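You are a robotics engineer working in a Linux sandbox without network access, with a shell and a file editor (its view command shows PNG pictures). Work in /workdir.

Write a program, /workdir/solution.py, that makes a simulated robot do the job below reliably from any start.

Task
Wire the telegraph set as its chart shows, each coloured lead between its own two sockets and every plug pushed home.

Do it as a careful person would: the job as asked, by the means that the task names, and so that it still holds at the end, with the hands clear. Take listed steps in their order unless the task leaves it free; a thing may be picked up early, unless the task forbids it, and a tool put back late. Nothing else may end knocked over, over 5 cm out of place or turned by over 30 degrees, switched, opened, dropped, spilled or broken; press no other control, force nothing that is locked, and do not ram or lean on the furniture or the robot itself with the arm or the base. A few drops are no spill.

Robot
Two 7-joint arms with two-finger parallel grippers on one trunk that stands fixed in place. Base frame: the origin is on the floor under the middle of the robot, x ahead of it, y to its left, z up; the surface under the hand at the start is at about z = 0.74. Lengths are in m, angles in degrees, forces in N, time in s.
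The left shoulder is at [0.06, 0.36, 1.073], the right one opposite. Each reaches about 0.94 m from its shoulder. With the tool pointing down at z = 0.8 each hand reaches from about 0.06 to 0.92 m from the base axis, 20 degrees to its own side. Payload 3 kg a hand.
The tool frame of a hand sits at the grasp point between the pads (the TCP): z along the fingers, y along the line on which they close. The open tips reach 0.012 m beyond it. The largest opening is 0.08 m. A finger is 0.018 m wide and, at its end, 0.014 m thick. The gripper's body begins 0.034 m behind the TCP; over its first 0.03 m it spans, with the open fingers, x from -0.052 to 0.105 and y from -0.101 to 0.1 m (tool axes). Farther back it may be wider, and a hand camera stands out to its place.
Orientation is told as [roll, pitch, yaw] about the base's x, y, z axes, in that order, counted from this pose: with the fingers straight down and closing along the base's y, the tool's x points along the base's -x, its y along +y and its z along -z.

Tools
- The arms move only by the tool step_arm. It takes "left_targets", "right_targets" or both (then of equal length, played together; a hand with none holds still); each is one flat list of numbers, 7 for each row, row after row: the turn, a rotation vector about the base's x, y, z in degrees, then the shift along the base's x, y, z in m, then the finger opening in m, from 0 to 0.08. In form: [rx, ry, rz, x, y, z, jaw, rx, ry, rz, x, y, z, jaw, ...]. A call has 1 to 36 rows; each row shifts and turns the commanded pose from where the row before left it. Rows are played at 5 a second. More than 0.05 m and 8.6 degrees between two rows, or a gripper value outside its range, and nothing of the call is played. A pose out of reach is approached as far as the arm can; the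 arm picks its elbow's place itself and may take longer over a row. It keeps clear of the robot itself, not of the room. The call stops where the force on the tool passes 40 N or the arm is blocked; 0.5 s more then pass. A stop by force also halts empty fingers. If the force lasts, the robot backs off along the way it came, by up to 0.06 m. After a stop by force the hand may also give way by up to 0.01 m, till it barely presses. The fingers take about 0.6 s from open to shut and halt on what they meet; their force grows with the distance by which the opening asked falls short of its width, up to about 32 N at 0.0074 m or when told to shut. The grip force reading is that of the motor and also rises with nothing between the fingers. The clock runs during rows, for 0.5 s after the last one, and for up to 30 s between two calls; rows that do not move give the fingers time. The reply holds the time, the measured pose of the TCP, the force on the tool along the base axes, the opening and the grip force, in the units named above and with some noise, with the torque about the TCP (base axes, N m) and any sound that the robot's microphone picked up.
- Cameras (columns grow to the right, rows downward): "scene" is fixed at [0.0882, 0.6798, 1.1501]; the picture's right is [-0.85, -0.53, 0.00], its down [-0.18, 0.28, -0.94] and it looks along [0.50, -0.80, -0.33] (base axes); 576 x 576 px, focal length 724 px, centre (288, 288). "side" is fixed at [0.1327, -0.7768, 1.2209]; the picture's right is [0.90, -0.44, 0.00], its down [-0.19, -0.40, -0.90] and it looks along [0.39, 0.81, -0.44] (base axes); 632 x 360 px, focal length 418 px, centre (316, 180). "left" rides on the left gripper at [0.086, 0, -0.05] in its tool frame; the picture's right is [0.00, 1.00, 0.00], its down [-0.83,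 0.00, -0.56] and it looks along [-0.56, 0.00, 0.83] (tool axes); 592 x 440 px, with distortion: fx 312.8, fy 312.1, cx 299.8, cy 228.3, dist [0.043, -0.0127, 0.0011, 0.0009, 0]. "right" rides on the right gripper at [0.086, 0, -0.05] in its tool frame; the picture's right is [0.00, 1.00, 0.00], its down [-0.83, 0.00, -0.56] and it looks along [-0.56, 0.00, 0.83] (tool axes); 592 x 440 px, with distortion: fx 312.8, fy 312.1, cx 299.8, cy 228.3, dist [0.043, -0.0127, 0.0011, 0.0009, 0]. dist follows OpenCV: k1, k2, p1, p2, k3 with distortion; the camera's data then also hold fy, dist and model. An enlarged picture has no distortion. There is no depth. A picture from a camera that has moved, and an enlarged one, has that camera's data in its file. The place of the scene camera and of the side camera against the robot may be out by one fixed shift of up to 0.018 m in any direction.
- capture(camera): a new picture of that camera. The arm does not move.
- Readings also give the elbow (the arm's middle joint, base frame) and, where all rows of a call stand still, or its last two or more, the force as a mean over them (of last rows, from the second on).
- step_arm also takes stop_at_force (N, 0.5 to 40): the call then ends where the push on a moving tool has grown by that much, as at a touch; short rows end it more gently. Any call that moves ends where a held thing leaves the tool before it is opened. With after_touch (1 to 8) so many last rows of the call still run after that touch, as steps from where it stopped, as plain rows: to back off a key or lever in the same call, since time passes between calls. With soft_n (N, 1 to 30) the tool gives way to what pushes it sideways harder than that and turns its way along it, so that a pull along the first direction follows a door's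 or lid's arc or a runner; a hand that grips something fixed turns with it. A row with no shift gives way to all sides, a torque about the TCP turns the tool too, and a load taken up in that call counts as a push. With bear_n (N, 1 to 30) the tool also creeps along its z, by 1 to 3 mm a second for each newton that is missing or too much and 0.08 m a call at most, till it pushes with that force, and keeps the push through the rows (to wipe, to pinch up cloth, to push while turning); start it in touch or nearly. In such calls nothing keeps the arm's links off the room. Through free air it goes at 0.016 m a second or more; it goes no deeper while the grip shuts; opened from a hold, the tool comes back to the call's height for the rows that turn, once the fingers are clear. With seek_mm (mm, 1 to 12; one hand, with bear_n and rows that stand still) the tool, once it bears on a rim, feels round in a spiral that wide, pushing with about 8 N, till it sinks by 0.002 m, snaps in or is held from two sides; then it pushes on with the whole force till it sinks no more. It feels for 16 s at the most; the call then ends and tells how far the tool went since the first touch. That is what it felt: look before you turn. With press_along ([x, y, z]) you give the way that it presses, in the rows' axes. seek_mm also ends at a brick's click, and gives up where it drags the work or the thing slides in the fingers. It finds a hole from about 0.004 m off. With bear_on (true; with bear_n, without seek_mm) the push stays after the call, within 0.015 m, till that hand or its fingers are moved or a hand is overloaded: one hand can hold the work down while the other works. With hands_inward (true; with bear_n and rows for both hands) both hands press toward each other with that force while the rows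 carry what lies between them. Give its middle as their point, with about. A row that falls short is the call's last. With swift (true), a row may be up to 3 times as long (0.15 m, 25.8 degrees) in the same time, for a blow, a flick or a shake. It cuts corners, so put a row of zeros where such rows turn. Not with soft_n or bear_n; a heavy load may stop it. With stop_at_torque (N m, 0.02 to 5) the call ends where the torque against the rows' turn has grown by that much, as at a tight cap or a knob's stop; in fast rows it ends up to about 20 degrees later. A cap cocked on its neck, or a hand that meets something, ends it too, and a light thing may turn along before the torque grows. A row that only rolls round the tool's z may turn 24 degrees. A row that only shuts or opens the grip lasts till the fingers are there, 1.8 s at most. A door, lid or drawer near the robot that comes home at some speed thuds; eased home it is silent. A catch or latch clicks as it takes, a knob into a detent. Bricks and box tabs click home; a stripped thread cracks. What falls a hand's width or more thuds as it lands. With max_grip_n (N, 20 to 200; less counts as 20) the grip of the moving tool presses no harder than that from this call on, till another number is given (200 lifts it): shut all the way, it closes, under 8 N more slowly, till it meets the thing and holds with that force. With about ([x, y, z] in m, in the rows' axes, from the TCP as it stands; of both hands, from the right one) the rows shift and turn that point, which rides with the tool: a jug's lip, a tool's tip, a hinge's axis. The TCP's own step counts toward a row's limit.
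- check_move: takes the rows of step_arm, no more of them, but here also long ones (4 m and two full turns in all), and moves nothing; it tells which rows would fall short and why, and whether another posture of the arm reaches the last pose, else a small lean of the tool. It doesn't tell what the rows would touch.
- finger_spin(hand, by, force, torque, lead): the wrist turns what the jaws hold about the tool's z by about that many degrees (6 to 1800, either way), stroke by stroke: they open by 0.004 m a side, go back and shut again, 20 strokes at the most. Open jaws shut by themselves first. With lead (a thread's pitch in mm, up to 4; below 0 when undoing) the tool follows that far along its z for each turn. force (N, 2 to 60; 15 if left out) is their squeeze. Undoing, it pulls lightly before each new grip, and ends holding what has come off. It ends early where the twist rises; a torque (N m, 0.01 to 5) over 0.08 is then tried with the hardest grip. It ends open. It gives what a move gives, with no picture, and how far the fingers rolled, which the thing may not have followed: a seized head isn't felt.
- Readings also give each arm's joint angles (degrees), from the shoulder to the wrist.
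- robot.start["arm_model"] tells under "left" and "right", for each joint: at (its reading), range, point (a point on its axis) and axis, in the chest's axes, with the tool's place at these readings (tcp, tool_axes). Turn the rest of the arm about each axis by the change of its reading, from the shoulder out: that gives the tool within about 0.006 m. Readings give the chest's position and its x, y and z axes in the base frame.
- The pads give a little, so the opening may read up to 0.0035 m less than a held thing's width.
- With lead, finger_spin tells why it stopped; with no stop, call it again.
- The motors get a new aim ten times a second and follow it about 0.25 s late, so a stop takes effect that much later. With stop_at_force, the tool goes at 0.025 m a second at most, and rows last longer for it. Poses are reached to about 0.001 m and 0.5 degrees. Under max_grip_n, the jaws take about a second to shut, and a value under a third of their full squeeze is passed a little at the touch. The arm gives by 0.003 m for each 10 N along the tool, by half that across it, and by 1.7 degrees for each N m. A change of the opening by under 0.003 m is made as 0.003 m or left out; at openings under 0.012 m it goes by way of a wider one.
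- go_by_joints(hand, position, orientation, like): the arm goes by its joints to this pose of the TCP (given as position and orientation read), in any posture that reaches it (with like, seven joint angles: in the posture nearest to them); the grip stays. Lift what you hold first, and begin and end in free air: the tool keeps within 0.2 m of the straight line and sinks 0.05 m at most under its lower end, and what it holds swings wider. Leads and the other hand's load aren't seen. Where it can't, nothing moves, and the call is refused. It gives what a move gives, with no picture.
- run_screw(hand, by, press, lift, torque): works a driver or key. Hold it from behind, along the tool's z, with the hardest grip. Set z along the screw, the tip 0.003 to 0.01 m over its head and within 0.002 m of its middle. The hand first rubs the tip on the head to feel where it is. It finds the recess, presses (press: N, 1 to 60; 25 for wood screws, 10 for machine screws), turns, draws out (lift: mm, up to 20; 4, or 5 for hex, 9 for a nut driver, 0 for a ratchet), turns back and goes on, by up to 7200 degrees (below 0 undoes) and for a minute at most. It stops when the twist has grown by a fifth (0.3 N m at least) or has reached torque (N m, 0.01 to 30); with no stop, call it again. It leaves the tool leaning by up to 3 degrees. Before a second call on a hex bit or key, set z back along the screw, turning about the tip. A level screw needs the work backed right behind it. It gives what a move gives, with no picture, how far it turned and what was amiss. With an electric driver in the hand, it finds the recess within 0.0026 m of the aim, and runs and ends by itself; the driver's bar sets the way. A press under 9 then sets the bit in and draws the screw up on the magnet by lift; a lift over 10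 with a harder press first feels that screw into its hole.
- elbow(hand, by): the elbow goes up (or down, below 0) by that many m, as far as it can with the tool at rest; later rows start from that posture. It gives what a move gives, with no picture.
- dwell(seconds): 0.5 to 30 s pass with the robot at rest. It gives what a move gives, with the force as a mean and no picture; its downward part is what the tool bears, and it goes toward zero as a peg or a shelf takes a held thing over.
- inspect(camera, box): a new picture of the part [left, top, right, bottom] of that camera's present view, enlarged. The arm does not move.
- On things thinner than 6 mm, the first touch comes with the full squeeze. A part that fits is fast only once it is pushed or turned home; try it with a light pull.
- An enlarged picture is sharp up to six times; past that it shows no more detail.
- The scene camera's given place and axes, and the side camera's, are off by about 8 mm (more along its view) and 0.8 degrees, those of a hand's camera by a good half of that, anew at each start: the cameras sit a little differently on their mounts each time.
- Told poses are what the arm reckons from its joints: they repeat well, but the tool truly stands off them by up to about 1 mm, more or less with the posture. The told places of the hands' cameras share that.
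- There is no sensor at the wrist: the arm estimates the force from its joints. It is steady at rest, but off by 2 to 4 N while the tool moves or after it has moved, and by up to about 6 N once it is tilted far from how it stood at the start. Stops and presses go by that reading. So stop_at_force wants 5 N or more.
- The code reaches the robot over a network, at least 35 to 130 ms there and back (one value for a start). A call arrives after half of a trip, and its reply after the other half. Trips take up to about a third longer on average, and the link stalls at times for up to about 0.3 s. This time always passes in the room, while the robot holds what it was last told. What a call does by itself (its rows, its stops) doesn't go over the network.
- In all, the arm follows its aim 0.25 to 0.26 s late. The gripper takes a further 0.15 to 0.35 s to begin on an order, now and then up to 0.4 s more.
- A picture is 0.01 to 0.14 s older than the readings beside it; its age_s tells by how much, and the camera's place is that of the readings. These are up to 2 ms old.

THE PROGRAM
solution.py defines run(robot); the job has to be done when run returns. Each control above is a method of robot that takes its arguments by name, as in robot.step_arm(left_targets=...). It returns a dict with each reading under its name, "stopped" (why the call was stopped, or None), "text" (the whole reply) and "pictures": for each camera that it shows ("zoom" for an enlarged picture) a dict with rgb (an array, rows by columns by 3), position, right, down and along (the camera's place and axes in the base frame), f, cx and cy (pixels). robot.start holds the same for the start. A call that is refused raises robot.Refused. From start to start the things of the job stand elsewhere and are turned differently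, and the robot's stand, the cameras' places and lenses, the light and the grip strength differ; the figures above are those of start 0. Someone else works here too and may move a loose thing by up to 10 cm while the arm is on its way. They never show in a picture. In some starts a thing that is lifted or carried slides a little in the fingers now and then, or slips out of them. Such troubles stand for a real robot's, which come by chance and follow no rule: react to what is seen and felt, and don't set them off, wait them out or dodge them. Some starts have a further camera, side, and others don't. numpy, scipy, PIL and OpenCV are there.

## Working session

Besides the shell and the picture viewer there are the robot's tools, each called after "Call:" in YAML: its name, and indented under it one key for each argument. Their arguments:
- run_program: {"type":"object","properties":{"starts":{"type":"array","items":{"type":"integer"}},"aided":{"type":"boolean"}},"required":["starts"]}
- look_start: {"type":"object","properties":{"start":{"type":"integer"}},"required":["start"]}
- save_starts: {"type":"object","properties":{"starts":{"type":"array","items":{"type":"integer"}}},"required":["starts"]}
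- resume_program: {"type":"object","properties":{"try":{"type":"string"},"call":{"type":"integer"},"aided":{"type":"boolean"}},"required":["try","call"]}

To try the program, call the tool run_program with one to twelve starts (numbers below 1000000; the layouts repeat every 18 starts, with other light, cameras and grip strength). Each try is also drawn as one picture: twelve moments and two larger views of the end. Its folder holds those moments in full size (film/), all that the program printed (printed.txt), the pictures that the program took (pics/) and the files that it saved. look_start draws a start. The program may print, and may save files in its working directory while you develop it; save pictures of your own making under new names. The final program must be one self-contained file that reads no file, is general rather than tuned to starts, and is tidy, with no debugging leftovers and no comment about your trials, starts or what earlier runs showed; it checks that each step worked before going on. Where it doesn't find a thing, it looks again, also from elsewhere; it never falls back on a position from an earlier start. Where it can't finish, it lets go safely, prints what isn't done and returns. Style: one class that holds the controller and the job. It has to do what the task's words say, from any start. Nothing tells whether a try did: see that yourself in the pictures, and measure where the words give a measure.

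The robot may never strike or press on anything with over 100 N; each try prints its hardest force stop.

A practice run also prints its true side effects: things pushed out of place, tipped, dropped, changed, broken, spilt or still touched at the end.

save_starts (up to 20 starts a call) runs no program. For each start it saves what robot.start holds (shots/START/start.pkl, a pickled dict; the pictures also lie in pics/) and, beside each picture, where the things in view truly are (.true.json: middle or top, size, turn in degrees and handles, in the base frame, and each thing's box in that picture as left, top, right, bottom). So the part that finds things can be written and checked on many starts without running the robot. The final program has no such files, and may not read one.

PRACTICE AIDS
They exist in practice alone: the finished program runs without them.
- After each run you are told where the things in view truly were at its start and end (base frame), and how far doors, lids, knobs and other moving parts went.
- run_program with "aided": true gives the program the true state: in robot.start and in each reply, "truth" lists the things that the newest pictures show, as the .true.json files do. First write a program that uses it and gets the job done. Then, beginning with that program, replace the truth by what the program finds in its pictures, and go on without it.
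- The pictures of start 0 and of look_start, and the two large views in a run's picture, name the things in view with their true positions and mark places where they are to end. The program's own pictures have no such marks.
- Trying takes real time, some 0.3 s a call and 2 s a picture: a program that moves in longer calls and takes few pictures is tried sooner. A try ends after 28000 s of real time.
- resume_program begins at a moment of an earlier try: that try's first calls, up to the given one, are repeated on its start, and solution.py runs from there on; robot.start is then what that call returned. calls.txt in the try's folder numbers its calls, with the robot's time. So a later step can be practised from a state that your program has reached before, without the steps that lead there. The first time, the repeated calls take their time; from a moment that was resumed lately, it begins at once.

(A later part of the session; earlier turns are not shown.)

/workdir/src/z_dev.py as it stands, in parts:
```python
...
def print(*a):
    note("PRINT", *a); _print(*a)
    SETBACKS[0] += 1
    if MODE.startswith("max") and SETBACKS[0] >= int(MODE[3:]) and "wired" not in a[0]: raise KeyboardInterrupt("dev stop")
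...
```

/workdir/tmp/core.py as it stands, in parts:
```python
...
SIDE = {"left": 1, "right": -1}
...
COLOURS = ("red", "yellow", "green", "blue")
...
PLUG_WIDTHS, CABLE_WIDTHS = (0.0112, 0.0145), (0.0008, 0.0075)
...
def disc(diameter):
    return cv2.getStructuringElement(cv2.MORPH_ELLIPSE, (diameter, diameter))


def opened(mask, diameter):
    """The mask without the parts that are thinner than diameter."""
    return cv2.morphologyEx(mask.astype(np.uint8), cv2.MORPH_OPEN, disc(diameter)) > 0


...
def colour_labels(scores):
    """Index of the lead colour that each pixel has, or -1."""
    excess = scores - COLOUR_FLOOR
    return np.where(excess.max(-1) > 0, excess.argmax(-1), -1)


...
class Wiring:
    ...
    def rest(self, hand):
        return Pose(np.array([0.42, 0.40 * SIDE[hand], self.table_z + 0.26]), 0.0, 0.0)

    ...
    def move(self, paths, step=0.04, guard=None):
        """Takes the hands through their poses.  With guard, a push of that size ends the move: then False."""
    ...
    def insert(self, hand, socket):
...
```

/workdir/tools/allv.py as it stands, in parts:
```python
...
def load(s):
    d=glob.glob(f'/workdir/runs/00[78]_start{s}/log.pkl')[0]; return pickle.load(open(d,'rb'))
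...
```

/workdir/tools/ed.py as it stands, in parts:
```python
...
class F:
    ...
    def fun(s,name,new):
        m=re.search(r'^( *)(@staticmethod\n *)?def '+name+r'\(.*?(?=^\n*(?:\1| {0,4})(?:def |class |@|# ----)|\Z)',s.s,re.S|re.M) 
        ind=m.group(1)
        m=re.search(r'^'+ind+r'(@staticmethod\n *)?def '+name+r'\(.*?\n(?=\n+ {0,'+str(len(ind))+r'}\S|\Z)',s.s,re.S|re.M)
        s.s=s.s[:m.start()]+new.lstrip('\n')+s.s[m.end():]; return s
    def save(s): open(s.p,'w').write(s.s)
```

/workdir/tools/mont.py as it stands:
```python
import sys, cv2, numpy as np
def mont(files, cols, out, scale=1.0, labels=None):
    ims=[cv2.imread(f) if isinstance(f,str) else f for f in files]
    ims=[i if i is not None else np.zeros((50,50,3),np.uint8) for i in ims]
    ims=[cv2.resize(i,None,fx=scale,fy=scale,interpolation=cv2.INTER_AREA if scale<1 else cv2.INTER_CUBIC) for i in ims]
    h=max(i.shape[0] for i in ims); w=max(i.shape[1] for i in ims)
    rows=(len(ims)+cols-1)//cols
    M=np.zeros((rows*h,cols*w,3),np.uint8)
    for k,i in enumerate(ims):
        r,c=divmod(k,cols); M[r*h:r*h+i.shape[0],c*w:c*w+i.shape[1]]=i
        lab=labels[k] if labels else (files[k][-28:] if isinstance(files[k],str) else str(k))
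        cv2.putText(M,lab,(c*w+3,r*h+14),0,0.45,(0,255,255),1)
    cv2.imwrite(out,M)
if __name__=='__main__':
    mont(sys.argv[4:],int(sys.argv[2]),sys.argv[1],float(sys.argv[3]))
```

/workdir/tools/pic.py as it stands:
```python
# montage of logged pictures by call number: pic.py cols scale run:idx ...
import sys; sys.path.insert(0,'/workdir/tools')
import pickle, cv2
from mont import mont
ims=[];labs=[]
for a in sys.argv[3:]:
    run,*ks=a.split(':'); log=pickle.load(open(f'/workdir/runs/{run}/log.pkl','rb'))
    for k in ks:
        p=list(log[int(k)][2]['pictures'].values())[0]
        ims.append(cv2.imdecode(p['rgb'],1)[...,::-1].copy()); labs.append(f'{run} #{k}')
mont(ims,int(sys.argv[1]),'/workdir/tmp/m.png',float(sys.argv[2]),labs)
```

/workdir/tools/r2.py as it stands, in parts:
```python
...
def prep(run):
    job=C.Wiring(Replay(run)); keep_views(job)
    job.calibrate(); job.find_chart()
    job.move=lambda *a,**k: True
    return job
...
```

```bash
cd /workdir && python3 - <<'E'
import pickle
for r in ('020_start10','007_start7','009_start7'):
    log=pickle.load(open(f'runs/{r}/log.pkl','rb'))
    print(r,[(i,l[1].get('camera')) for i,l in enumerate(log) if l[0] in('capture','inspect')][:40])
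E
python3 tools/pic.py 3 1.0 020_start10:7:16:38:51:71:80
```

```text
020_start10 [(2, 'left'), (4, 'left'), (5, 'right'), (7, 'left'), (8, 'right'), (10, 'left'), (11, 'right'), (13, 'left'), (14, 'right'), (16, 'left'), (17, 'right'), (19, 'left'), (20, 'right'), (23, 'right'), (25, 'left'), (26, 'right'), (28, 'left'), (29, 'right'), (38, 'left'), (39, 'right'), (50, 'left'), (72, 'left'), (73, 'right'), (75, 'left'), (77, 'left'), (78, 'right'), (80, 'left'), (81, 'right'), (89, 'left'), (90, 'right'), (98, 'left'), (99, 'right'), (105, 'right'), (125, 'left'), (126, 'right'), (128, 'left'), (129, 'right'), (138, 'left'), (139, 'right'), (147, 'left')]Traceback (most recent call last):
  File "<stdin>", line 4, in <module>
KeyError: 0
Traceback (most recent call last):
  File "/workdir/tools/pic.py", line 9, in <module>
    p=list(log[int(k)][2]['pictures'].values())[0]
      ~~~~~~~~~~~~~~~~~~~~~~~~~~~~~~~~~~~~~~~~~^^^
IndexError: list index out of range
```

```bash
cd /workdir && python3 tools/pic.py 3 1.0 020_start10:7:16:38:50:72:89; ls runs/009_start7 runs/009_start7/pics runs/007_start7/pics | head -70
```

```text
runs/007_start7/pics:
000_left.json
000_left.png
000_right.json
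000_right.png
000_scene.json
000_scene.png
000_side.json
000_side.png
002_left.json
002_left.png
003_right.json
003_right.png
006_left.json
006_left.png
007_right.json
007_right.png
009_left.json
009_left.png

runs/009_start7:
calls.txt
film
film.png
log.pkl
pics
printed.txt
solution.py

runs/009_start7/pics:
000_left.json
000_left.png
000_right.json
000_right.png
000_scene.json
000_scene.png
000_side.json
000_side.png
007_scene.json
007_scene.png
024_scene.json
024_scene.png
027_scene.json
027_scene.png
```

View /workdir/tmp/m.png

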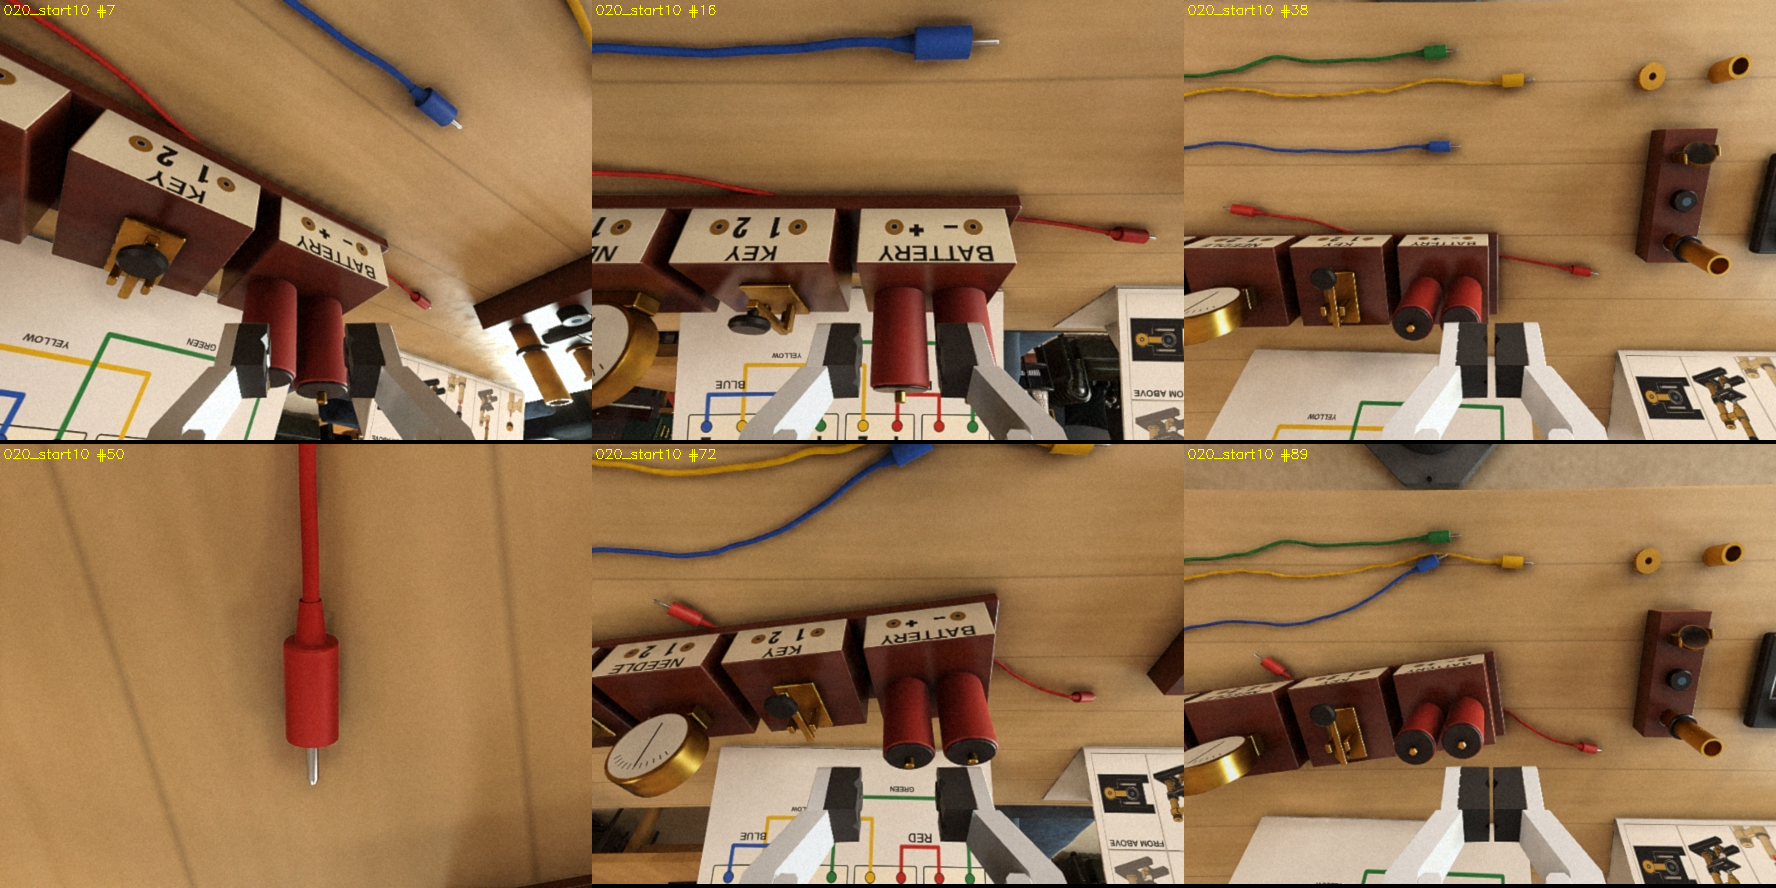

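```bash
cd /workdir && python3 - <<'E'
import sys; sys.path.insert(0,'tools')
from mont import mont
import cv2, json
fs=['007_start7/pics/002_left','007_start7/pics/003_right','007_start7/pics/006_left','007_start7/pics/007_right','009_start7/pics/007_scene','009_start7/pics/027_scene']
mont([cv2.resize(cv2.imread(f'runs/{f}.png')[...,::-1],(592,440)) for f in fs],3,'tmp/m.png',1.0,fs)
for t in json.load(open('shots/7/pics/000_scene.true.json')) if isinstance(json.load(open('shots/7/pics/000_scene.true.json')),list) else []: 
    if 'plug' in t['name'] or 'tele' in t['name']: print(t)
E
cat runs/009_start7/printed.txt | head -40
```

```text
[620 221 754] [-0.6, -2.6, 1.3] 0.0127  
[620 221 757] [-0.9, -3.1, 0.4] 0.0127  
[608 220 756] [1.7, -3.5, -0.3] 0.0127  
[597 217 757] [4.1, -7.6, -1.6] 0.0127  
[587 214 758] [9.1, -8.6, -4.0] 0.0127  
[576 213 758] [8.4, -10.7, -1.0] 0.0127  
[560 216 757] [0.1, -2.4, 1.5] 0.0127  
[549 215 758] [1.1, -1.0, -1.0] 0.0127  
[536 213 757] [-0.1, -2.0, -1.1] 0.0127  
[524 212 757] [-0.2, 0.2, 1.2] 0.0127  
[512 211 757] [-0.2, -1.4, 0.5] 0.0127  
[501 210 757] [0.5, -1.7, -0.1] 0.0127  
[488 208 757] [0.4, -1.1, 0.0] 0.0127  
[476 207 757] [0.1, -0.3, 0.1] 0.0127  
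[464 206 757] [0.1, -2.5, 1.7] 0.0127  
[453 205 757] [0.9, -1.6, -0.5] 0.0127  
[453 205 757] [0.8, -1.6, -0.3] 0.0297  
[452 205 907] [-1.0, -2.4, 0.6] 0.0297  
```

View /workdir/tmp/m.png

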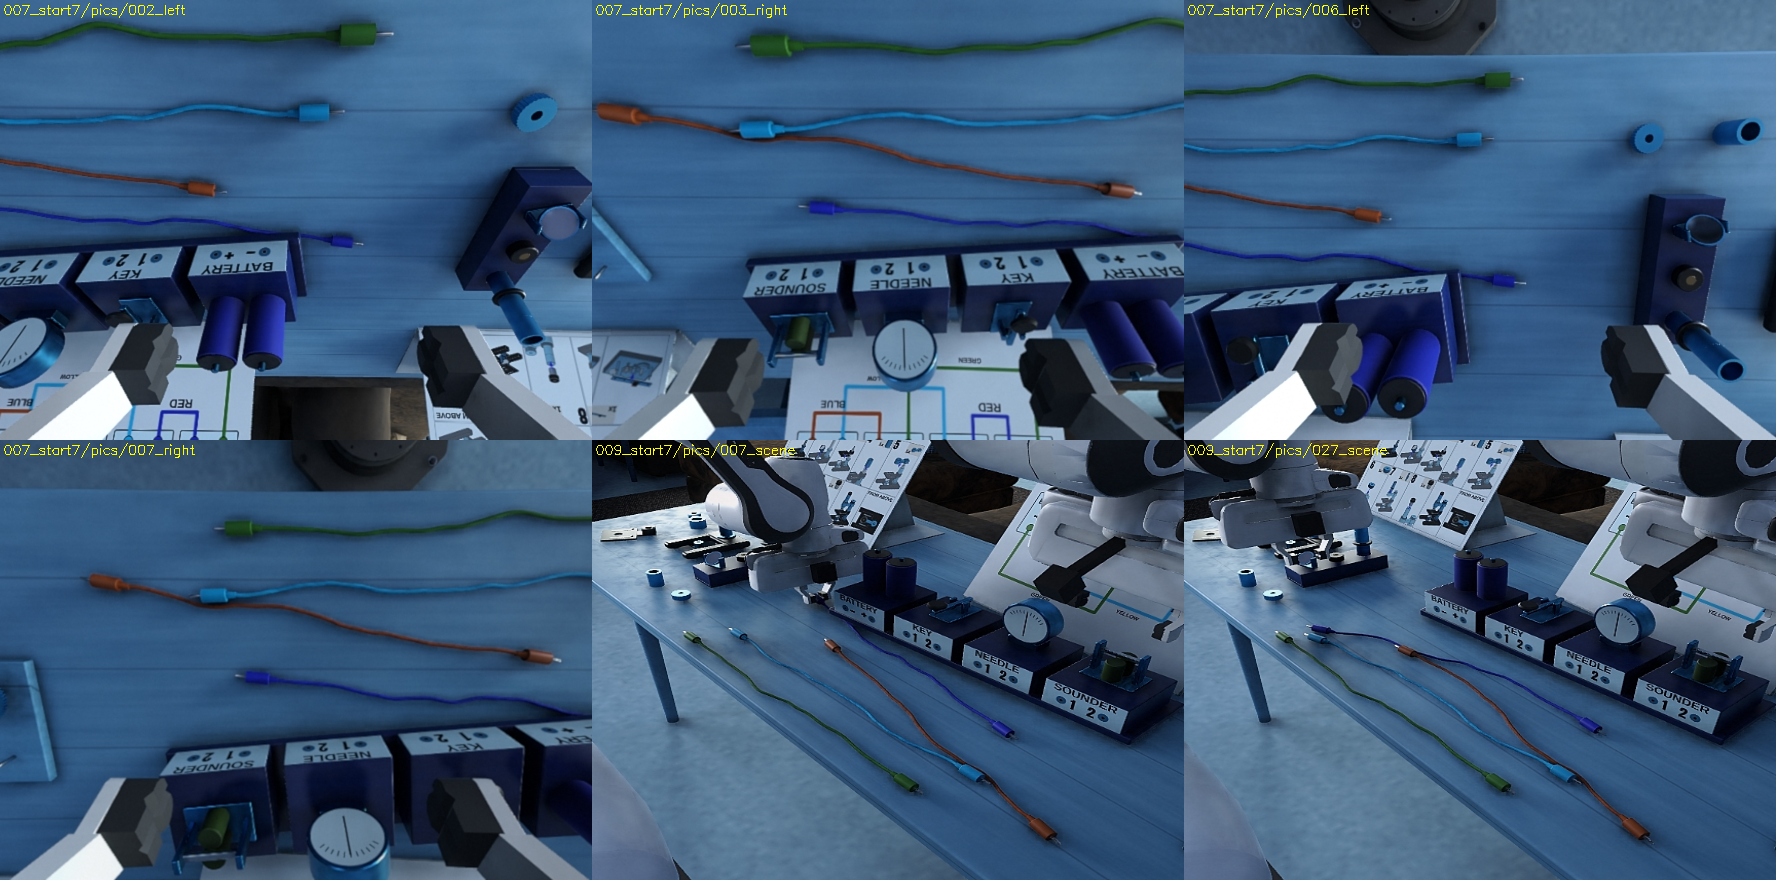

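```bash
cd /workdir && cat runs/009_start10/printed.txt | head -40; cat runs/010_start10/printed.txt | head -40; cat tools/ed.py; cat tools/replay.py
```

```text
[758 308 754] [-0.9, -1.8, -0.2] 0.0127  
[758 308 757] [-0.3, -1.1, -1.5] 0.0127  
[748 303 756] [0.4, -1.0, -2.9] 0.0127  
[737 298 756] [1.7, -2.3, -2.2] 0.0127  
[726 293 758] [1.7, 0.6, -1.4] 0.0127  
[715 288 757] [-0.5, -0.1, -2.2] 0.0127  
[705 283 757] [0.4, -0.6, -1.7] 0.0127  
[694 278 757] [-0.5, 0.3, -0.6] 0.0127  
[683 273 757] [1.0, 0.1, -2.5] 0.0127  
[672 268 756] [-0.7, -0.3, -1.9] 0.0127  
[661 262 757] [0.5, -0.3, -1.5] 0.0127  
[651 257 757] [-1.1, 0.5, -1.4] 0.0127  
[639 252 756] [2.5, -0.8, -1.8] 0.0127  
[629 247 757] [1.2, 1.2, -1.7] 0.0127  
[620 241 757] [6.5, -1.7, -2.2] 0.0127  
[612 236 758] [12.3, -3.5, -1.6] 0.0129  
[615 235 758] [-0.2, 0.0, -2.8] 0.03  
[607 238 906] [-0.1, -0.6, -3.6] 0.03  
[0.759 0.31  0.747] 79.0
[758 308] F2 [758 306] F5 [651 282] F2 [650 282] F2 [650 282] F2 [650 282] F2 [650 282] F2 [650 282] F2 [650 282] F2 [650 282] F2 [650 282] F2 [650 282] F2 [650 282] F2 [650 282] F2 [650 282] F2 [650 282] F2 [650 282] F2 [650 282] F2 [651 282] F3 [650 282] F4 [650 282] F2
import re
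class F:
    def __init__(s,n): s.p=f'/workdir/src/{n}.py'; s.s=open(s.p).read()
    def rep(s,a,b):
        assert s.s.count(a)==1,(s.s.count(a),a); s.s=s.s.replace(a,b); return s
    def fun(s,name,new):
        m=re.search(r'^( *)(@staticmethod\n *)?def '+name+r'\(.*?(?=^\n*(?:\1| {0,4})(?:def |class |@|# ----)|\Z)',s.s,re.S|re.M) 
        ind=m.group(1)
        m=re.search(r'^'+ind+r'(@staticmethod\n *)?def '+name+r'\(.*?\n(?=\n+ {0,'+str(len(ind))+r'}\S|\Z)',s.s,re.S|re.M)
        s.s=s.s[:m.start()]+new.lstrip('\n')+s.s[m.end():]; return s
    def save(s): open(s.p,'w').write(s.s)
import sys, pickle, cv2, numpy as np, types, os
np.set_printoptions(precision=4, suppress=True, linewidth=200)
def core():
    m = types.ModuleType("core")
    src = "".join(open(f"/workdir/src/{n}.py").read() for n in ("a_head", "b_table", "c_class"))
    open("/workdir/tmp/core.py", "w").write(src)
    exec(compile(src, "/workdir/tmp/core.py", "exec"), m.__dict__)
    return m
C = core()
def unpack(reply):
    out = dict(reply)
    if reply.get("pictures"):
        out["pictures"] = {k: {**p, "rgb": cv2.imdecode(p["rgb"], 1)} for k, p in reply["pictures"].items()}
    return out
class End(BaseException): pass
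class Replay:
    class Refused(Exception): pass
    def __init__(self, run):
        self.log = pickle.load(open(f"/workdir/runs/{run}/log.pkl", "rb")); self.i = 0
        self.start = unpack(self.log[0][2])
    def __getattr__(self, name):
        def call(**k):
            if name == "check_move":
                for n, kk, r in self.log:
                    if n == name and kk.keys() == k.keys() and all(len(kk[a]) == len(k[a]) and np.allclose(kk[a], k[a], atol=1e-3) for a in k): return r
                return {"text": "every row is in reach"}
            while True:
                self.i += 1
                if self.i >= len(self.log): raise End()
                if self.log[self.i][0] == name: return unpack(self.log[self.i][2])
        return call
BGR = np.array([[40, 40, 255], [0, 220, 255], [40, 200, 40], [255, 90, 30], [70, 70, 70]], np.uint8)
def flip(im): return np.ascontiguousarray(im[::-1, ::-1])
def draw_table(job, leads=(), views=None):
    t = job.table
    im = BGR[t.labels].copy()
    im[(t.labels < 0) & ~t.open] = (20, 20, 20)
    if hasattr(t, "room"):
        im[(t.room == 0) & (t.labels < 0) & t.open] = (160, 0, 160)
        im[(t.set_room == 0) & (t.labels < 0)] = (60, 20, 60)
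        im[max(0,int((job.edge - t.corner[0]) / C.CELL))] = 255
    def px(p): return tuple(int(v) for v in ((np.asarray(p) - t.corner)[:2] / C.CELL)[::-1])
    for lead in leads:
        for end in lead.ends:
            for p in end.path[::2]: cv2.circle(im, px(p), 1, (255, 255, 255), -1)
            if end.plug:
                cv2.circle(im, px(end.plug.place), 16, (255, 255, 255), 1)
                cv2.line(im, px(end.plug.place), px(end.plug.place + 0.04 * C.heading(end.plug.yaw)), (255, 255, 255), 1)
            if end.grip:
                for p in C.spread(end.grip.pose.place, end.grip.pose.yaw, C.FINGERS): im[px(p)[::-1]] = (255, 255, 0)
    return flip(im)
def top_rgb(job, view, corner=None, shape=None):
    t = job.table
    corner = t.corner if corner is None else corner; shape = shape or t.labels.shape
    return flip(C.rectify(view, view.rgb, corner, [0, C.CELL, 0], [C.CELL, 0, 0], shape[::-1])[..., ::-1])
def keep_views(job):
    job.views = []
    look = job.look
    def g(*a, **k):
        v = look(*a, **k); job.views.append(v); return v
    job.look = g
```

```bash
cd /workdir && python3 - <<'E'
# wrist/arm reach data mined from check_move calls
import pickle,glob,sys,numpy as np
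from scipy.spatial.transform import Rotation as R
rows=[]
for f in sorted(glob.glob('runs/01[3-9]*/log.pkl')+glob.glob('runs/020*/log.pkl')):
    log=pickle.load(open(f,'rb'))
    if not isinstance(log[0],tuple): continue
    last=log[0][2]
    for name,k,rep in log:
        if 'left_position' in rep: last=rep
        if name=='check_move' and len(k)==1:
            h=list(k)[0].split('_')[0]; t=np.reshape(k[h+'_targets'],(-1,7))
            if h+'_position' not in last: continue
            p=np.array(last[h+'_position'])+t[:,3:6].sum(0); r=R.from_euler('xyz',last[h+'_orientation'],degrees=True)
            for v in t[:,:3]: r=R.from_rotvec(v,degrees=True)*r
            e=r.as_euler('xyz',degrees=True); s=1 if h=='left' else -1
            if p[2]<0.76:
                yaw=(e[2]+10*s+180)%360-180-10*s
                arm=(p-0.04*np.array([np.cos(np.radians(yaw)),np.sin(np.radians(yaw)),0])-[0.06,0.36*s,0])[:2]
                rows.append((p[0],p[1]*s,yaw*s,-e[1],np.linalg.norm(arm),s*(yaw-np.degrees(np.arctan2(arm[1],arm[0]))),'short' in rep['text']))
a=np.array(rows); print(len(a),a[:,-1].sum())
np.set_printoptions(precision=2,suppress=True,linewidth=150)
b=np.unique(a.round(2),axis=0)
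b=b[(b[:,5]>110)|(b[:,-1]>0)]
print(b[np.argsort(b[:,5])])
E
```

```text
829 129.0
[[   0.39   -0.34 -143.88 ...    0.77  -81.93    1.  ]
 [   0.32   -0.42 -100.   ...    0.78  -29.82    1.  ]
 [   0.41    0.37  -12.19 ...    0.31  -15.65    1.  ]
 ...
 [   0.36    0.09  104.15 ...    0.44  149.55    0.  ]
 [   0.38    0.08  105.21 ...    0.46  149.56    1.  ]
 [   0.36    0.09  104.32 ...    0.44  149.82    0.  ]]
```

```bash
cd /workdir && cat > tools/reach.py <<'E'
import pickle,glob,sys,numpy as np,cv2
from scipy.spatial.transform import Rotation as R
rows=[]
for f in sorted(glob.glob('runs/01[3-9]*/log.pkl')+glob.glob('runs/0[2-9]*/log.pkl')):
    log=pickle.load(open(f,'rb'))
    if not isinstance(log[0],tuple): continue
    last=log[0][2]
    for name,k,rep in log:
        if 'left_position' in rep: last=rep
        if name=='check_move' and len(k)==1:
            h=list(k)[0].split('_')[0]; t=np.reshape(k[h+'_targets'],(-1,7))
            if h+'_position' not in last: continue
            p=np.array(last[h+'_position'])+t[:,3:6].sum(0); r=R.from_euler('xyz',last[h+'_orientation'],degrees=True)
            for v in t[:,:3]: r=R.from_rotvec(v,degrees=True)*r
            e=r.as_euler('xyz',degrees=True); s=1 if h=='left' else -1
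            if p[2]<0.76:
                yaw=(e[2]+10*s+180)%360-180-10*s
                arm=(p-0.04*np.array([np.cos(np.radians(yaw)),np.sin(np.radians(yaw)),0])-[0.06,0.36*s,0])[:2]
                rows.append((p[0],p[1]*s,yaw*s,-e[1],np.linalg.norm(arm),s*(yaw-np.degrees(np.arctan2(arm[1],arm[0]))),'short' in rep['text']))
a=np.array(rows)
im=np.full((600,1100,3),255,np.uint8)
for g in range(-180,181,30): x=int((g+200)*2.8); cv2.line(im,(x,0),(x,600),(220,220,220)); cv2.putText(im,str(g),(x,590),0,0.4,(0,0,0))
for g in np.arange(0.3,0.85,0.1): y=int((0.85-g)*950); cv2.line(im,(0,y),(1100,y),(220,220,220)); cv2.putText(im,f'{g:.1f}',(0,y),0,0.4,(0,0,0))
for r in a: cv2.circle(im,(int((r[5]+200)*2.8),int((0.85-r[4])*950)),3 if r[3]>6 else 5,(0,0,255) if r[6] else (0,160,0),1)
cv2.imwrite('tmp/m.png',im)
E
python3 tools/reach.py
```

```text
(no output)
```

View /workdir/tmp/m.png

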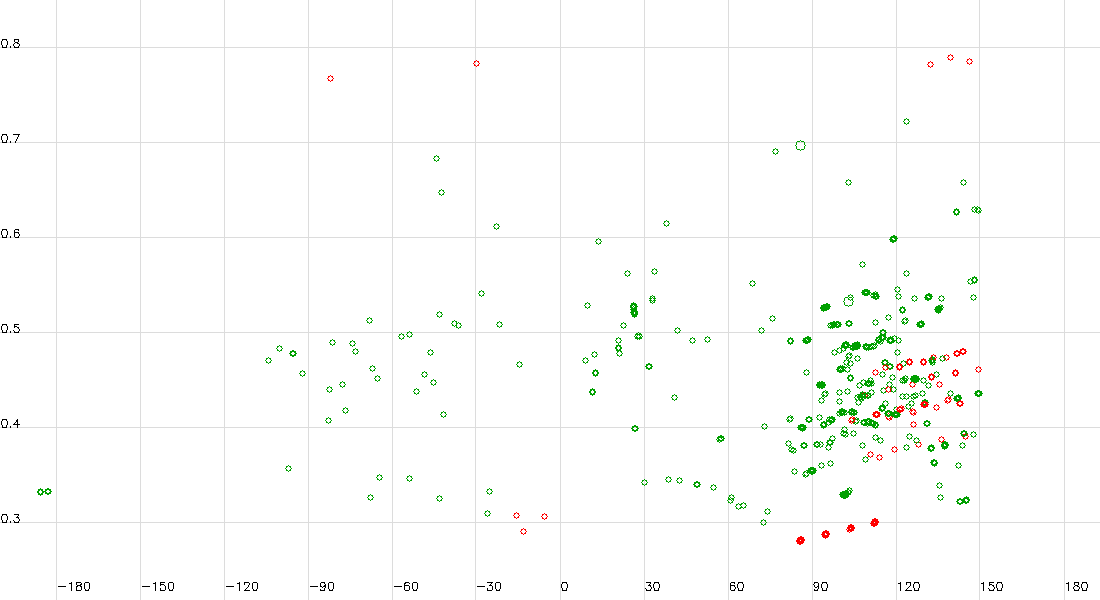

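```bash
cd /workdir && python3 - <<'E'
import pickle,numpy as np
for run in ('020_start6','020_start5','020_start3'):
    log=pickle.load(open(f'runs/{run}/log.pkl','rb'))
    print(run)
    if run=='020_start6': print(log[0][2]['arm_model']['left']['range'],log[0][2]['arm_model']['right']['range'])
    for i,(n,k,r) in enumerate(log):
        if n=='step_arm' and 'left_targets' in k and 'right_targets' in k and abs(r['left_position'][0]-0.42)<0.003 and abs(r['left_position'][1]-0.4)<0.003 and abs(r['right_position'][1]+0.4)<0.003:
            j=i+1; sh=0; n=0
            while j<len(log) and log[j][0]=='check_move': n+=1; sh+='short' in log[j][2]['text']; j+=1
            print(i,np.round(r['left_joint angles']).astype(int),np.round(r['right_joint angles']).astype(int),sh,n)
E
python3 - <<'E'
import pickle
log=pickle.load(open('/workdir/runs/020_start6/log.pkl','rb'))
for i in range(277,290):
    if log[i][0]=='check_move': print(i,log[i][2]['text'])
E
```

```text
020_start6
[[-164.0, 164.0], [-99.0, 99.0], [-164.0, 164.0], [6.0, 174.0], [-164.0, 164.0], [-33.0, 179.0], [-209.0, 119.0]] [[-164.0, 164.0], [-99.0, 99.0], [-164.0, 164.0], [6.0, 174.0], [-164.0, 164.0], [-33.0, 179.0], [-209.0, 119.0]]
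30 [ 18 -30 -25 158 -16  51   5] [ -2 -28  -4 158  -2  50  -4] 0 8
55 [ 39 -38 -46 156 -32  57  18] [ -7 -27   1 158   0  50  -6] 0 8
80 [ 40 -39 -48 156 -33  58  20] [  1 -28  -8 158  -4  50  -3] 0 6
149 [ 47 -44 -53 155 -39  61  24] [-34 -31  29 157  18  52 -20] 0 2
213 [ 122   42 -128  155   38   60  -35] [-124   53  120  154  -48   69   32] 0 1
240 [ 54 -50 -59 154 -46  66  29] [-125   53  120  154  -48   68   31] 4 9
276 [ 64 -68 -66 152 -58  81  39] [-126   52  121  154  -47   67   30] 9 13
316 [ 31 -34 -38 156 -26  54  13] [-127   50  122  154  -46   66   29] 4 7
383 [-34 -30  28 157  18  52 -20] [-25 -29  20 157  12  51 -16] 0 0
387 [-34 -30  29 157  18  52 -20] [-27 -29  21 157  13  51 -16] 0 0
391 [-35 -31  30 157  18  52 -21] [-27 -29  22 158  13  51 -17] 0 1
418 [-18 -28  12 158   8  50 -12] [-35 -31  30 157  19  52 -21] 0 2
447 [-17 -28  12 158   7  50 -12] [  5 -28 -12 158  -7  50  -1] 0 2
476 [ -6 -27  -1 157   0  50  -6] [ -3 -27  -3 158  -3  50  -4] 0 2
505 [ -5 -27  -1 158  -1  50  -6] [  5 -28 -12 158  -7  50  -1] 0 2
534 [-25 -29  19 157  12  51 -16] [ -3 -28  -4 158  -3  50  -4] 0 2
563 [-24 -28  18 157  11  51 -15] [  6 -28 -13 157  -8  50   0] 0 2
592 [-10 -27   4 158   2  50  -8] [  0 -27  -6 158  -4  50  -4] 0 0
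596 [-10 -28   4 158   2  50  -8] [ -1 -27  -6 157  -3  50  -4] 0 0
600 [-11 -28   5 158   3  50  -9] [ -1 -27  -6 158  -3  50  -4] 0 1
627 [  4 -28 -11 157  -6  50  -2] [ -7 -28   1 158   1  49  -7] 0 2
020_start5
30 [  0 -27  -7 158  -4  50  -3] [ -9 -27   3 158   1  50  -7] 0 8
55 [ -2 -27  -5 158  -3  50  -4] [ -2 -27  -5 158  -3  50  -4] 0 8
126 [ 34 -35 -42 157 -28  55  15] [-47 -35  42 156  28  55 -28] 0 5
195 [ 26 -32 -34 157 -22  53  10] [-50 -36  45 156  30  56 -30] 0 2
201 [ 28 -32 -35 157 -23  53  11] [-51 -37  46 156  31  56 -30] 0 2
207 [ 28 -32 -35 157 -23  53  11] [-51 -37  45 156  31  57 -31] 0 3
237 [ 29 -33 -36 157 -24  53  12] [-14 -28   8 158   5  50 -10] 0 3
244 [ 30 -33 -37 157 -25  54  12] [-13 -28   7 158   5  50 -10] 0 3
251 [ 31 -34 -38 157 -25  54  13] [-14 -28   8 158   5  50 -11] 0 2
312 [ 21 -31 -28 157 -18  52   7] [-137   41  130  156  -36   59   21] 0 1
317 [ 22 -30 -29 157 -18  52   7] [-134   42  127  155  -38   60   23] 0 1
322 [ 22 -30 -29 157 -18  52   8] [-134   42  127  155  -38   60   23] 0 1
361 [ 22 -31 -30 157 -18  52   7] [-130   47  124  155  -42   64   27] 5 5
370 [ 23 -30 -30 157 -18  52   8] [-130   46  124  154  -42   63   26] 5 5
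379 [ 23 -31 -30 157 -19  52   8] [-131   46  124  155  -42   62   26] 6 7
413 [ 31 -33 -38 156 -25  54  13] [-132   44  126  155  -40   62   25] 0 2
475 [-47 -35  42 157  29  55 -29] [-34 -30  28 157  18  51 -21] 0 0
020_start3
30 [ 12 -29 -19 158 -12  50   2] [ 11 -29 -18 158 -11  50   2] 0 6
53 [ 12 -28 -19 157 -11  51   2] [ -3 -27  -4 158  -2  50  -5] 0 7
77 [ 28 -33 -36 156 -23  54  11] [ -4 -28  -2 158  -1  50  -5] 0 8
102 [ 28 -33 -36 157 -24  53  11] [ 13 -29 -21 158 -13  51   3] 0 8
171 [-34 -31  28 157  18  52 -21] [-44 -34  38 156  26  54 -27] 0 6
202 [-34 -30  29 157  18  52 -20] [-40 -32  34 157  22  53 -23] 0 6
235 [  1 -28  -8 158  -4  50  -3] [-40 -33  35 157  23  53 -24] 0 5
298 [-34 -30  29 157  18  52 -20] [-55 -39  49 155  34  58 -32] 1 4
337 [-43 -33  38 157  24  54 -25] [-54 -39  48 155  34  58 -33] 0 4
368 [ 18 -29 -24 157 -16  52   6] [-55 -40  49 156  34  59 -33] 0 4
438 [ 51 -48 -57 155 -44  64  28] [-45 -34  40 156  26  54 -27] 0 2
467 [ 53 -50 -59 154 -46  67  29] [  0 -28  -7 158  -4  50  -3] 0 2
545 [-53 -38  47 156  34  57 -32] [-41 -33  35 157  23  53 -25] 0 0
277 every row is in reach
278 right hand would fall short: row 3, 4 (row 3: joint 3, 7 at its end (1 is at the shoulder); short by 0.027 m and 11.0 degrees; another posture of the arm reaches the last pose)
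279 right hand would fall short: row 3, 4 (row 3: joint 3, 7 at its end (1 is at the shoulder); short by 0.04 m and 18.0 degrees; another posture of the arm reaches the last pose)
280 right hand would fall short: row 2, 3 (row 2: joint 3, 7 at its end (1 is at the shoulder); short by 0.009 m and 4.0 degrees; another posture of the arm reaches the last pose)
281 right hand would fall short: row 3, 4 (row 3: joint 3, 7 at its end (1 is at the shoulder); short by 0.053 m and 25.0 degrees; another posture of the arm reaches the last pose)
282 every row is in reach
283 every row is in reach
284 right hand would fall short: row 3, 4 (row 3: joint 3, 7 at its end (1 is at the shoulder); short by 0.066 m and 18.0 degrees; another posture of the arm reaches the last pose)
285 right hand would fall short: row 3, 4 (row 3: joint 3, 7 at its end (1 is at the shoulder); short by 0.084 m and 26.0 degrees; another posture of the arm reaches the last pose)
286 right hand would fall short: row 2, 3 (row 2: joint 3, 7 at its end (1 is at the shoulder); short by 0.045 m and 12.0 degrees; another posture of the arm reaches the last pose)
287 right hand would fall short: row 2, 3 (row 2: joint 3, 7 at its end (1 is at the shoulder); short by 0.023 m and 6.0 degrees; another posture of the arm reaches the last pose)
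288 right hand would fall short: row 3, 4 (row 3: joint 3, 7 at its end (1 is at the shoulder); short by 0.027 m and 11.0 degrees; another posture of the arm reaches the last pose)
289 every row is in reach
```

```bash
cd /workdir && ls tools tmp/*.py && python3 - <<'E'
import sys; sys.path.insert(0,'tools')
from ed import F
a=F('a_head')
a.rep('''PLUG_WIDTHS, CABLE_WIDTHS''','''REST_POSTURE = np.array([0.0, -28.0, 0.0, 158.0, 0.0, 50.0, 0.0])
PLUG_WIDTHS, CABLE_WIDTHS''')
a.save()
f=F('c_class')
f.fun('park','''
    def park(self):
        """Brings the arms to rest, and back into the posture from which they reach best."""
        self.move({hand: [self.rest(hand)] for hand in SIDE})
        for hand in SIDE:
            if np.abs(self.readings[hand + "_joint angles"] - REST_POSTURE).max() > 35:
                self.readings = self.robot.go_by_joints(hand=hand, position=self.rest(hand).place.tolist(),
                                                        orientation=[0.0, 0.0, 0.0], like=REST_POSTURE.tolist())
''')
f.rep("return 0.28 < np.linalg.norm(arm) < 0.81 and","return 0.3 < np.linalg.norm(arm) < 0.785 and")
f.rep('''        labels = colour_labels(scores)
        bulky = np.any([opened(labels == colour, 9) for colour in range(len(COLOURS))], axis=0)
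''','''        labels = colour_labels(scores + THIN_BOOST * cv2.morphologyEx(np.maximum(scores, 0), cv2.MORPH_TOPHAT, disc(11)))
        bulky = np.any([opened(colour_labels(scores) == colour, 9) for colour in range(len(COLOURS))], axis=0)
''')
f.save()
a=F('a_head')
a.rep('''COLOUR_FLOOR = np.array([0.3, 0.25, 0.3, 0.48])
''','''COLOUR_FLOOR = np.array([0.3, 0.25, 0.3, 0.48])
THIN_BOOST = np.array([0.2, 0.0, 0.3, 0.8])     # makes up for the colour that a thin cable loses in a soft picture
''')
a.save()
E
python3 tools/r2.py 020_start6:383 020_start5:361:207 020_start3:102 -l
```

```text
tmp/core.py
tmp/d1.py
tmp/d2.py
tmp/d3.py
tmp/d4.py
tmp/x1.py
tmp/x2.py

tools:
allv.py
ba0.py
base.py
build.py
cam.py
colstat.py
e1.py
e2.py
e3.py
e4.py
e5.py
e6.py
e7.py
e8.py
ed.py
logm.py
mont.py
pic.py
r1.py
r2.py
reach.py
replay.py
seg0.py
t_hand.py
t_set.py
tops.py
tr.shTraceback (most recent call last):
  File "/workdir/tools/r2.py", line 36, in <module>
    leads,rgb,lab=redo(job,run,k)
                  ~~~~^^^^^^^^^^^
  File "/workdir/tools/r2.py", line 24, in redo
    leads=job.survey()
  File "/workdir/tmp/core.py", line 756, in survey
    self.park()
    ~~~~~~~~~^^
  File "/workdir/tmp/core.py", line 561, in park
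    self.readings = self.robot.go_by_joints(hand=hand, position=self.rest(hand).place.tolist(),
                    ~~~~~~~~~~~~~~~~~~~~~~~^^^^^^^^^^^^^^^^^^^^^^^^^^^^^^^^^^^^^^^^^^^^^^^^^^^^
                                            orientation=[0.0, 0.0, 0.0], like=REST_POSTURE.tolist())
                                            ^^^^^^^^^^^^^^^^^^^^^^^^^^^^^^^^^^^^^^^^^^^^^^^^^^^^^^^^
  File "/workdir/tools/replay.py", line 29, in call
    if self.i >= len(self.log): raise End()
                                ^^^^^^^^^^^
replay.End
```

View /workdir/tmp/o.png

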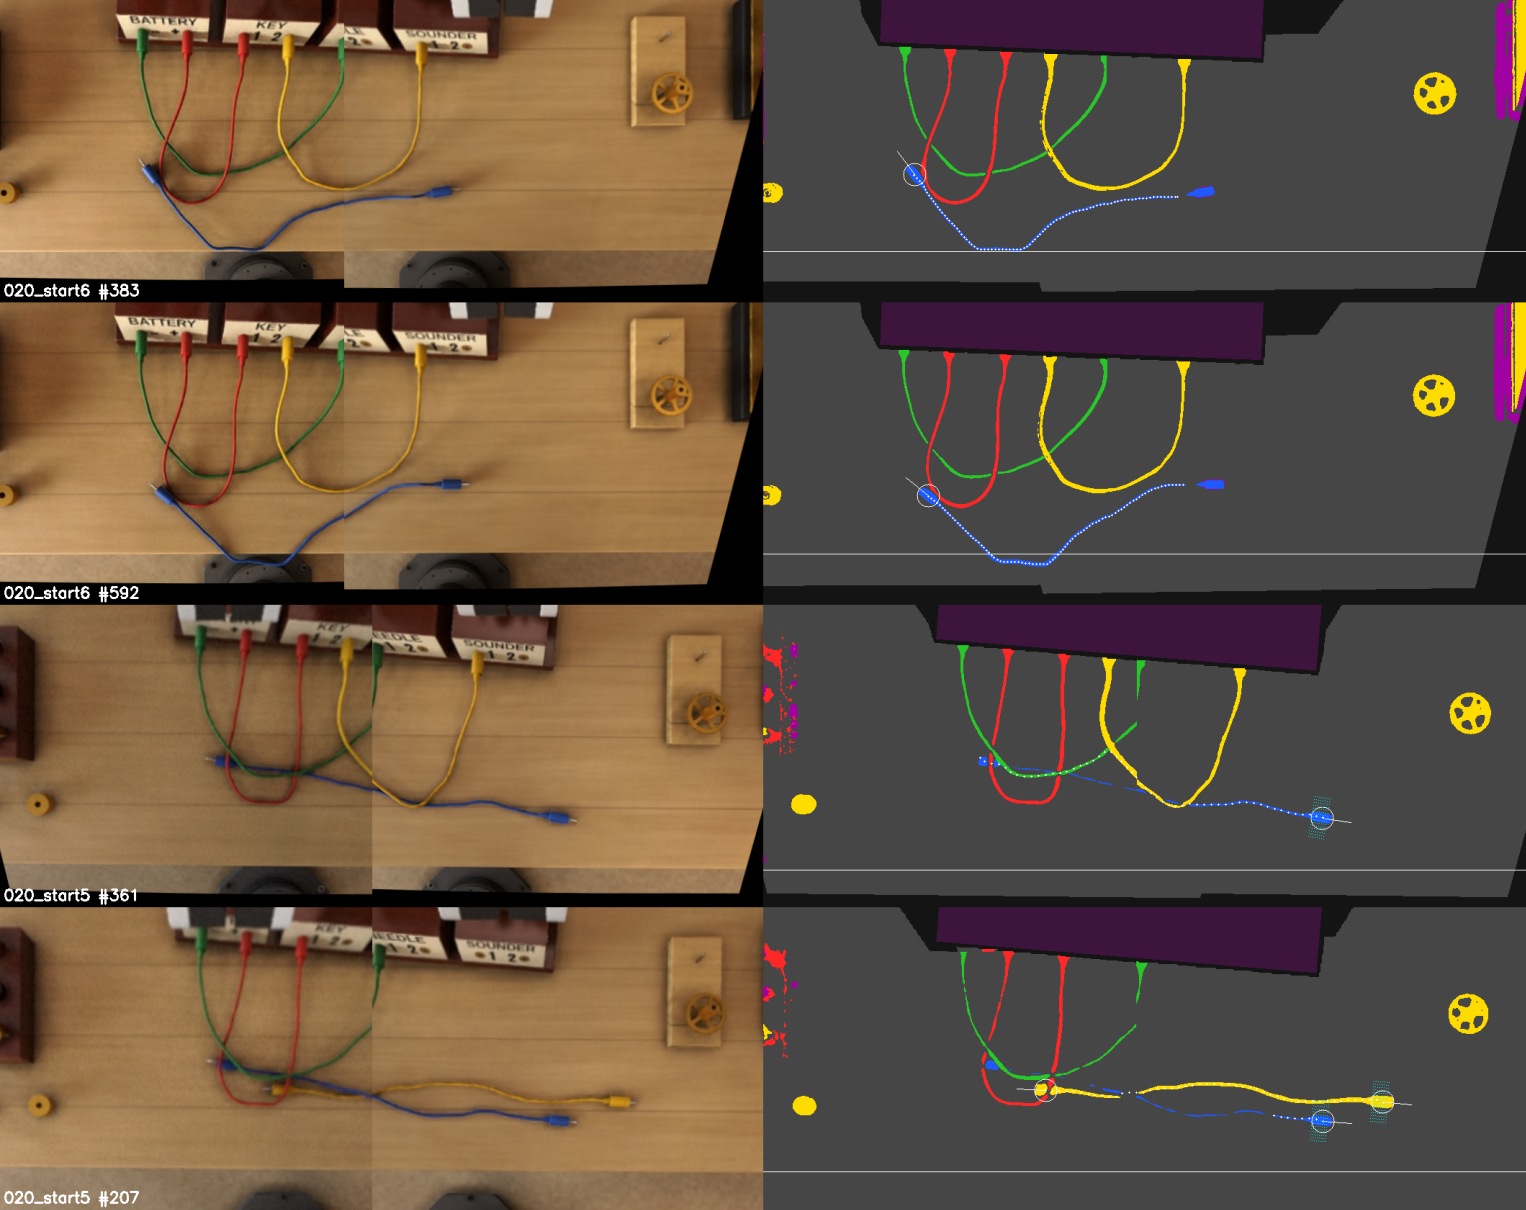

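```bash
cd /workdir && sed -i 's/    job.move=lambda \*a,\*\*k: True/    job.move=lambda *a,**k: True; job.park=lambda: None/' tools/r2.py && python3 tools/r2.py 020_start6:383 020_start5:361:207 020_start3:102 -l
```

```text
(no output)
```

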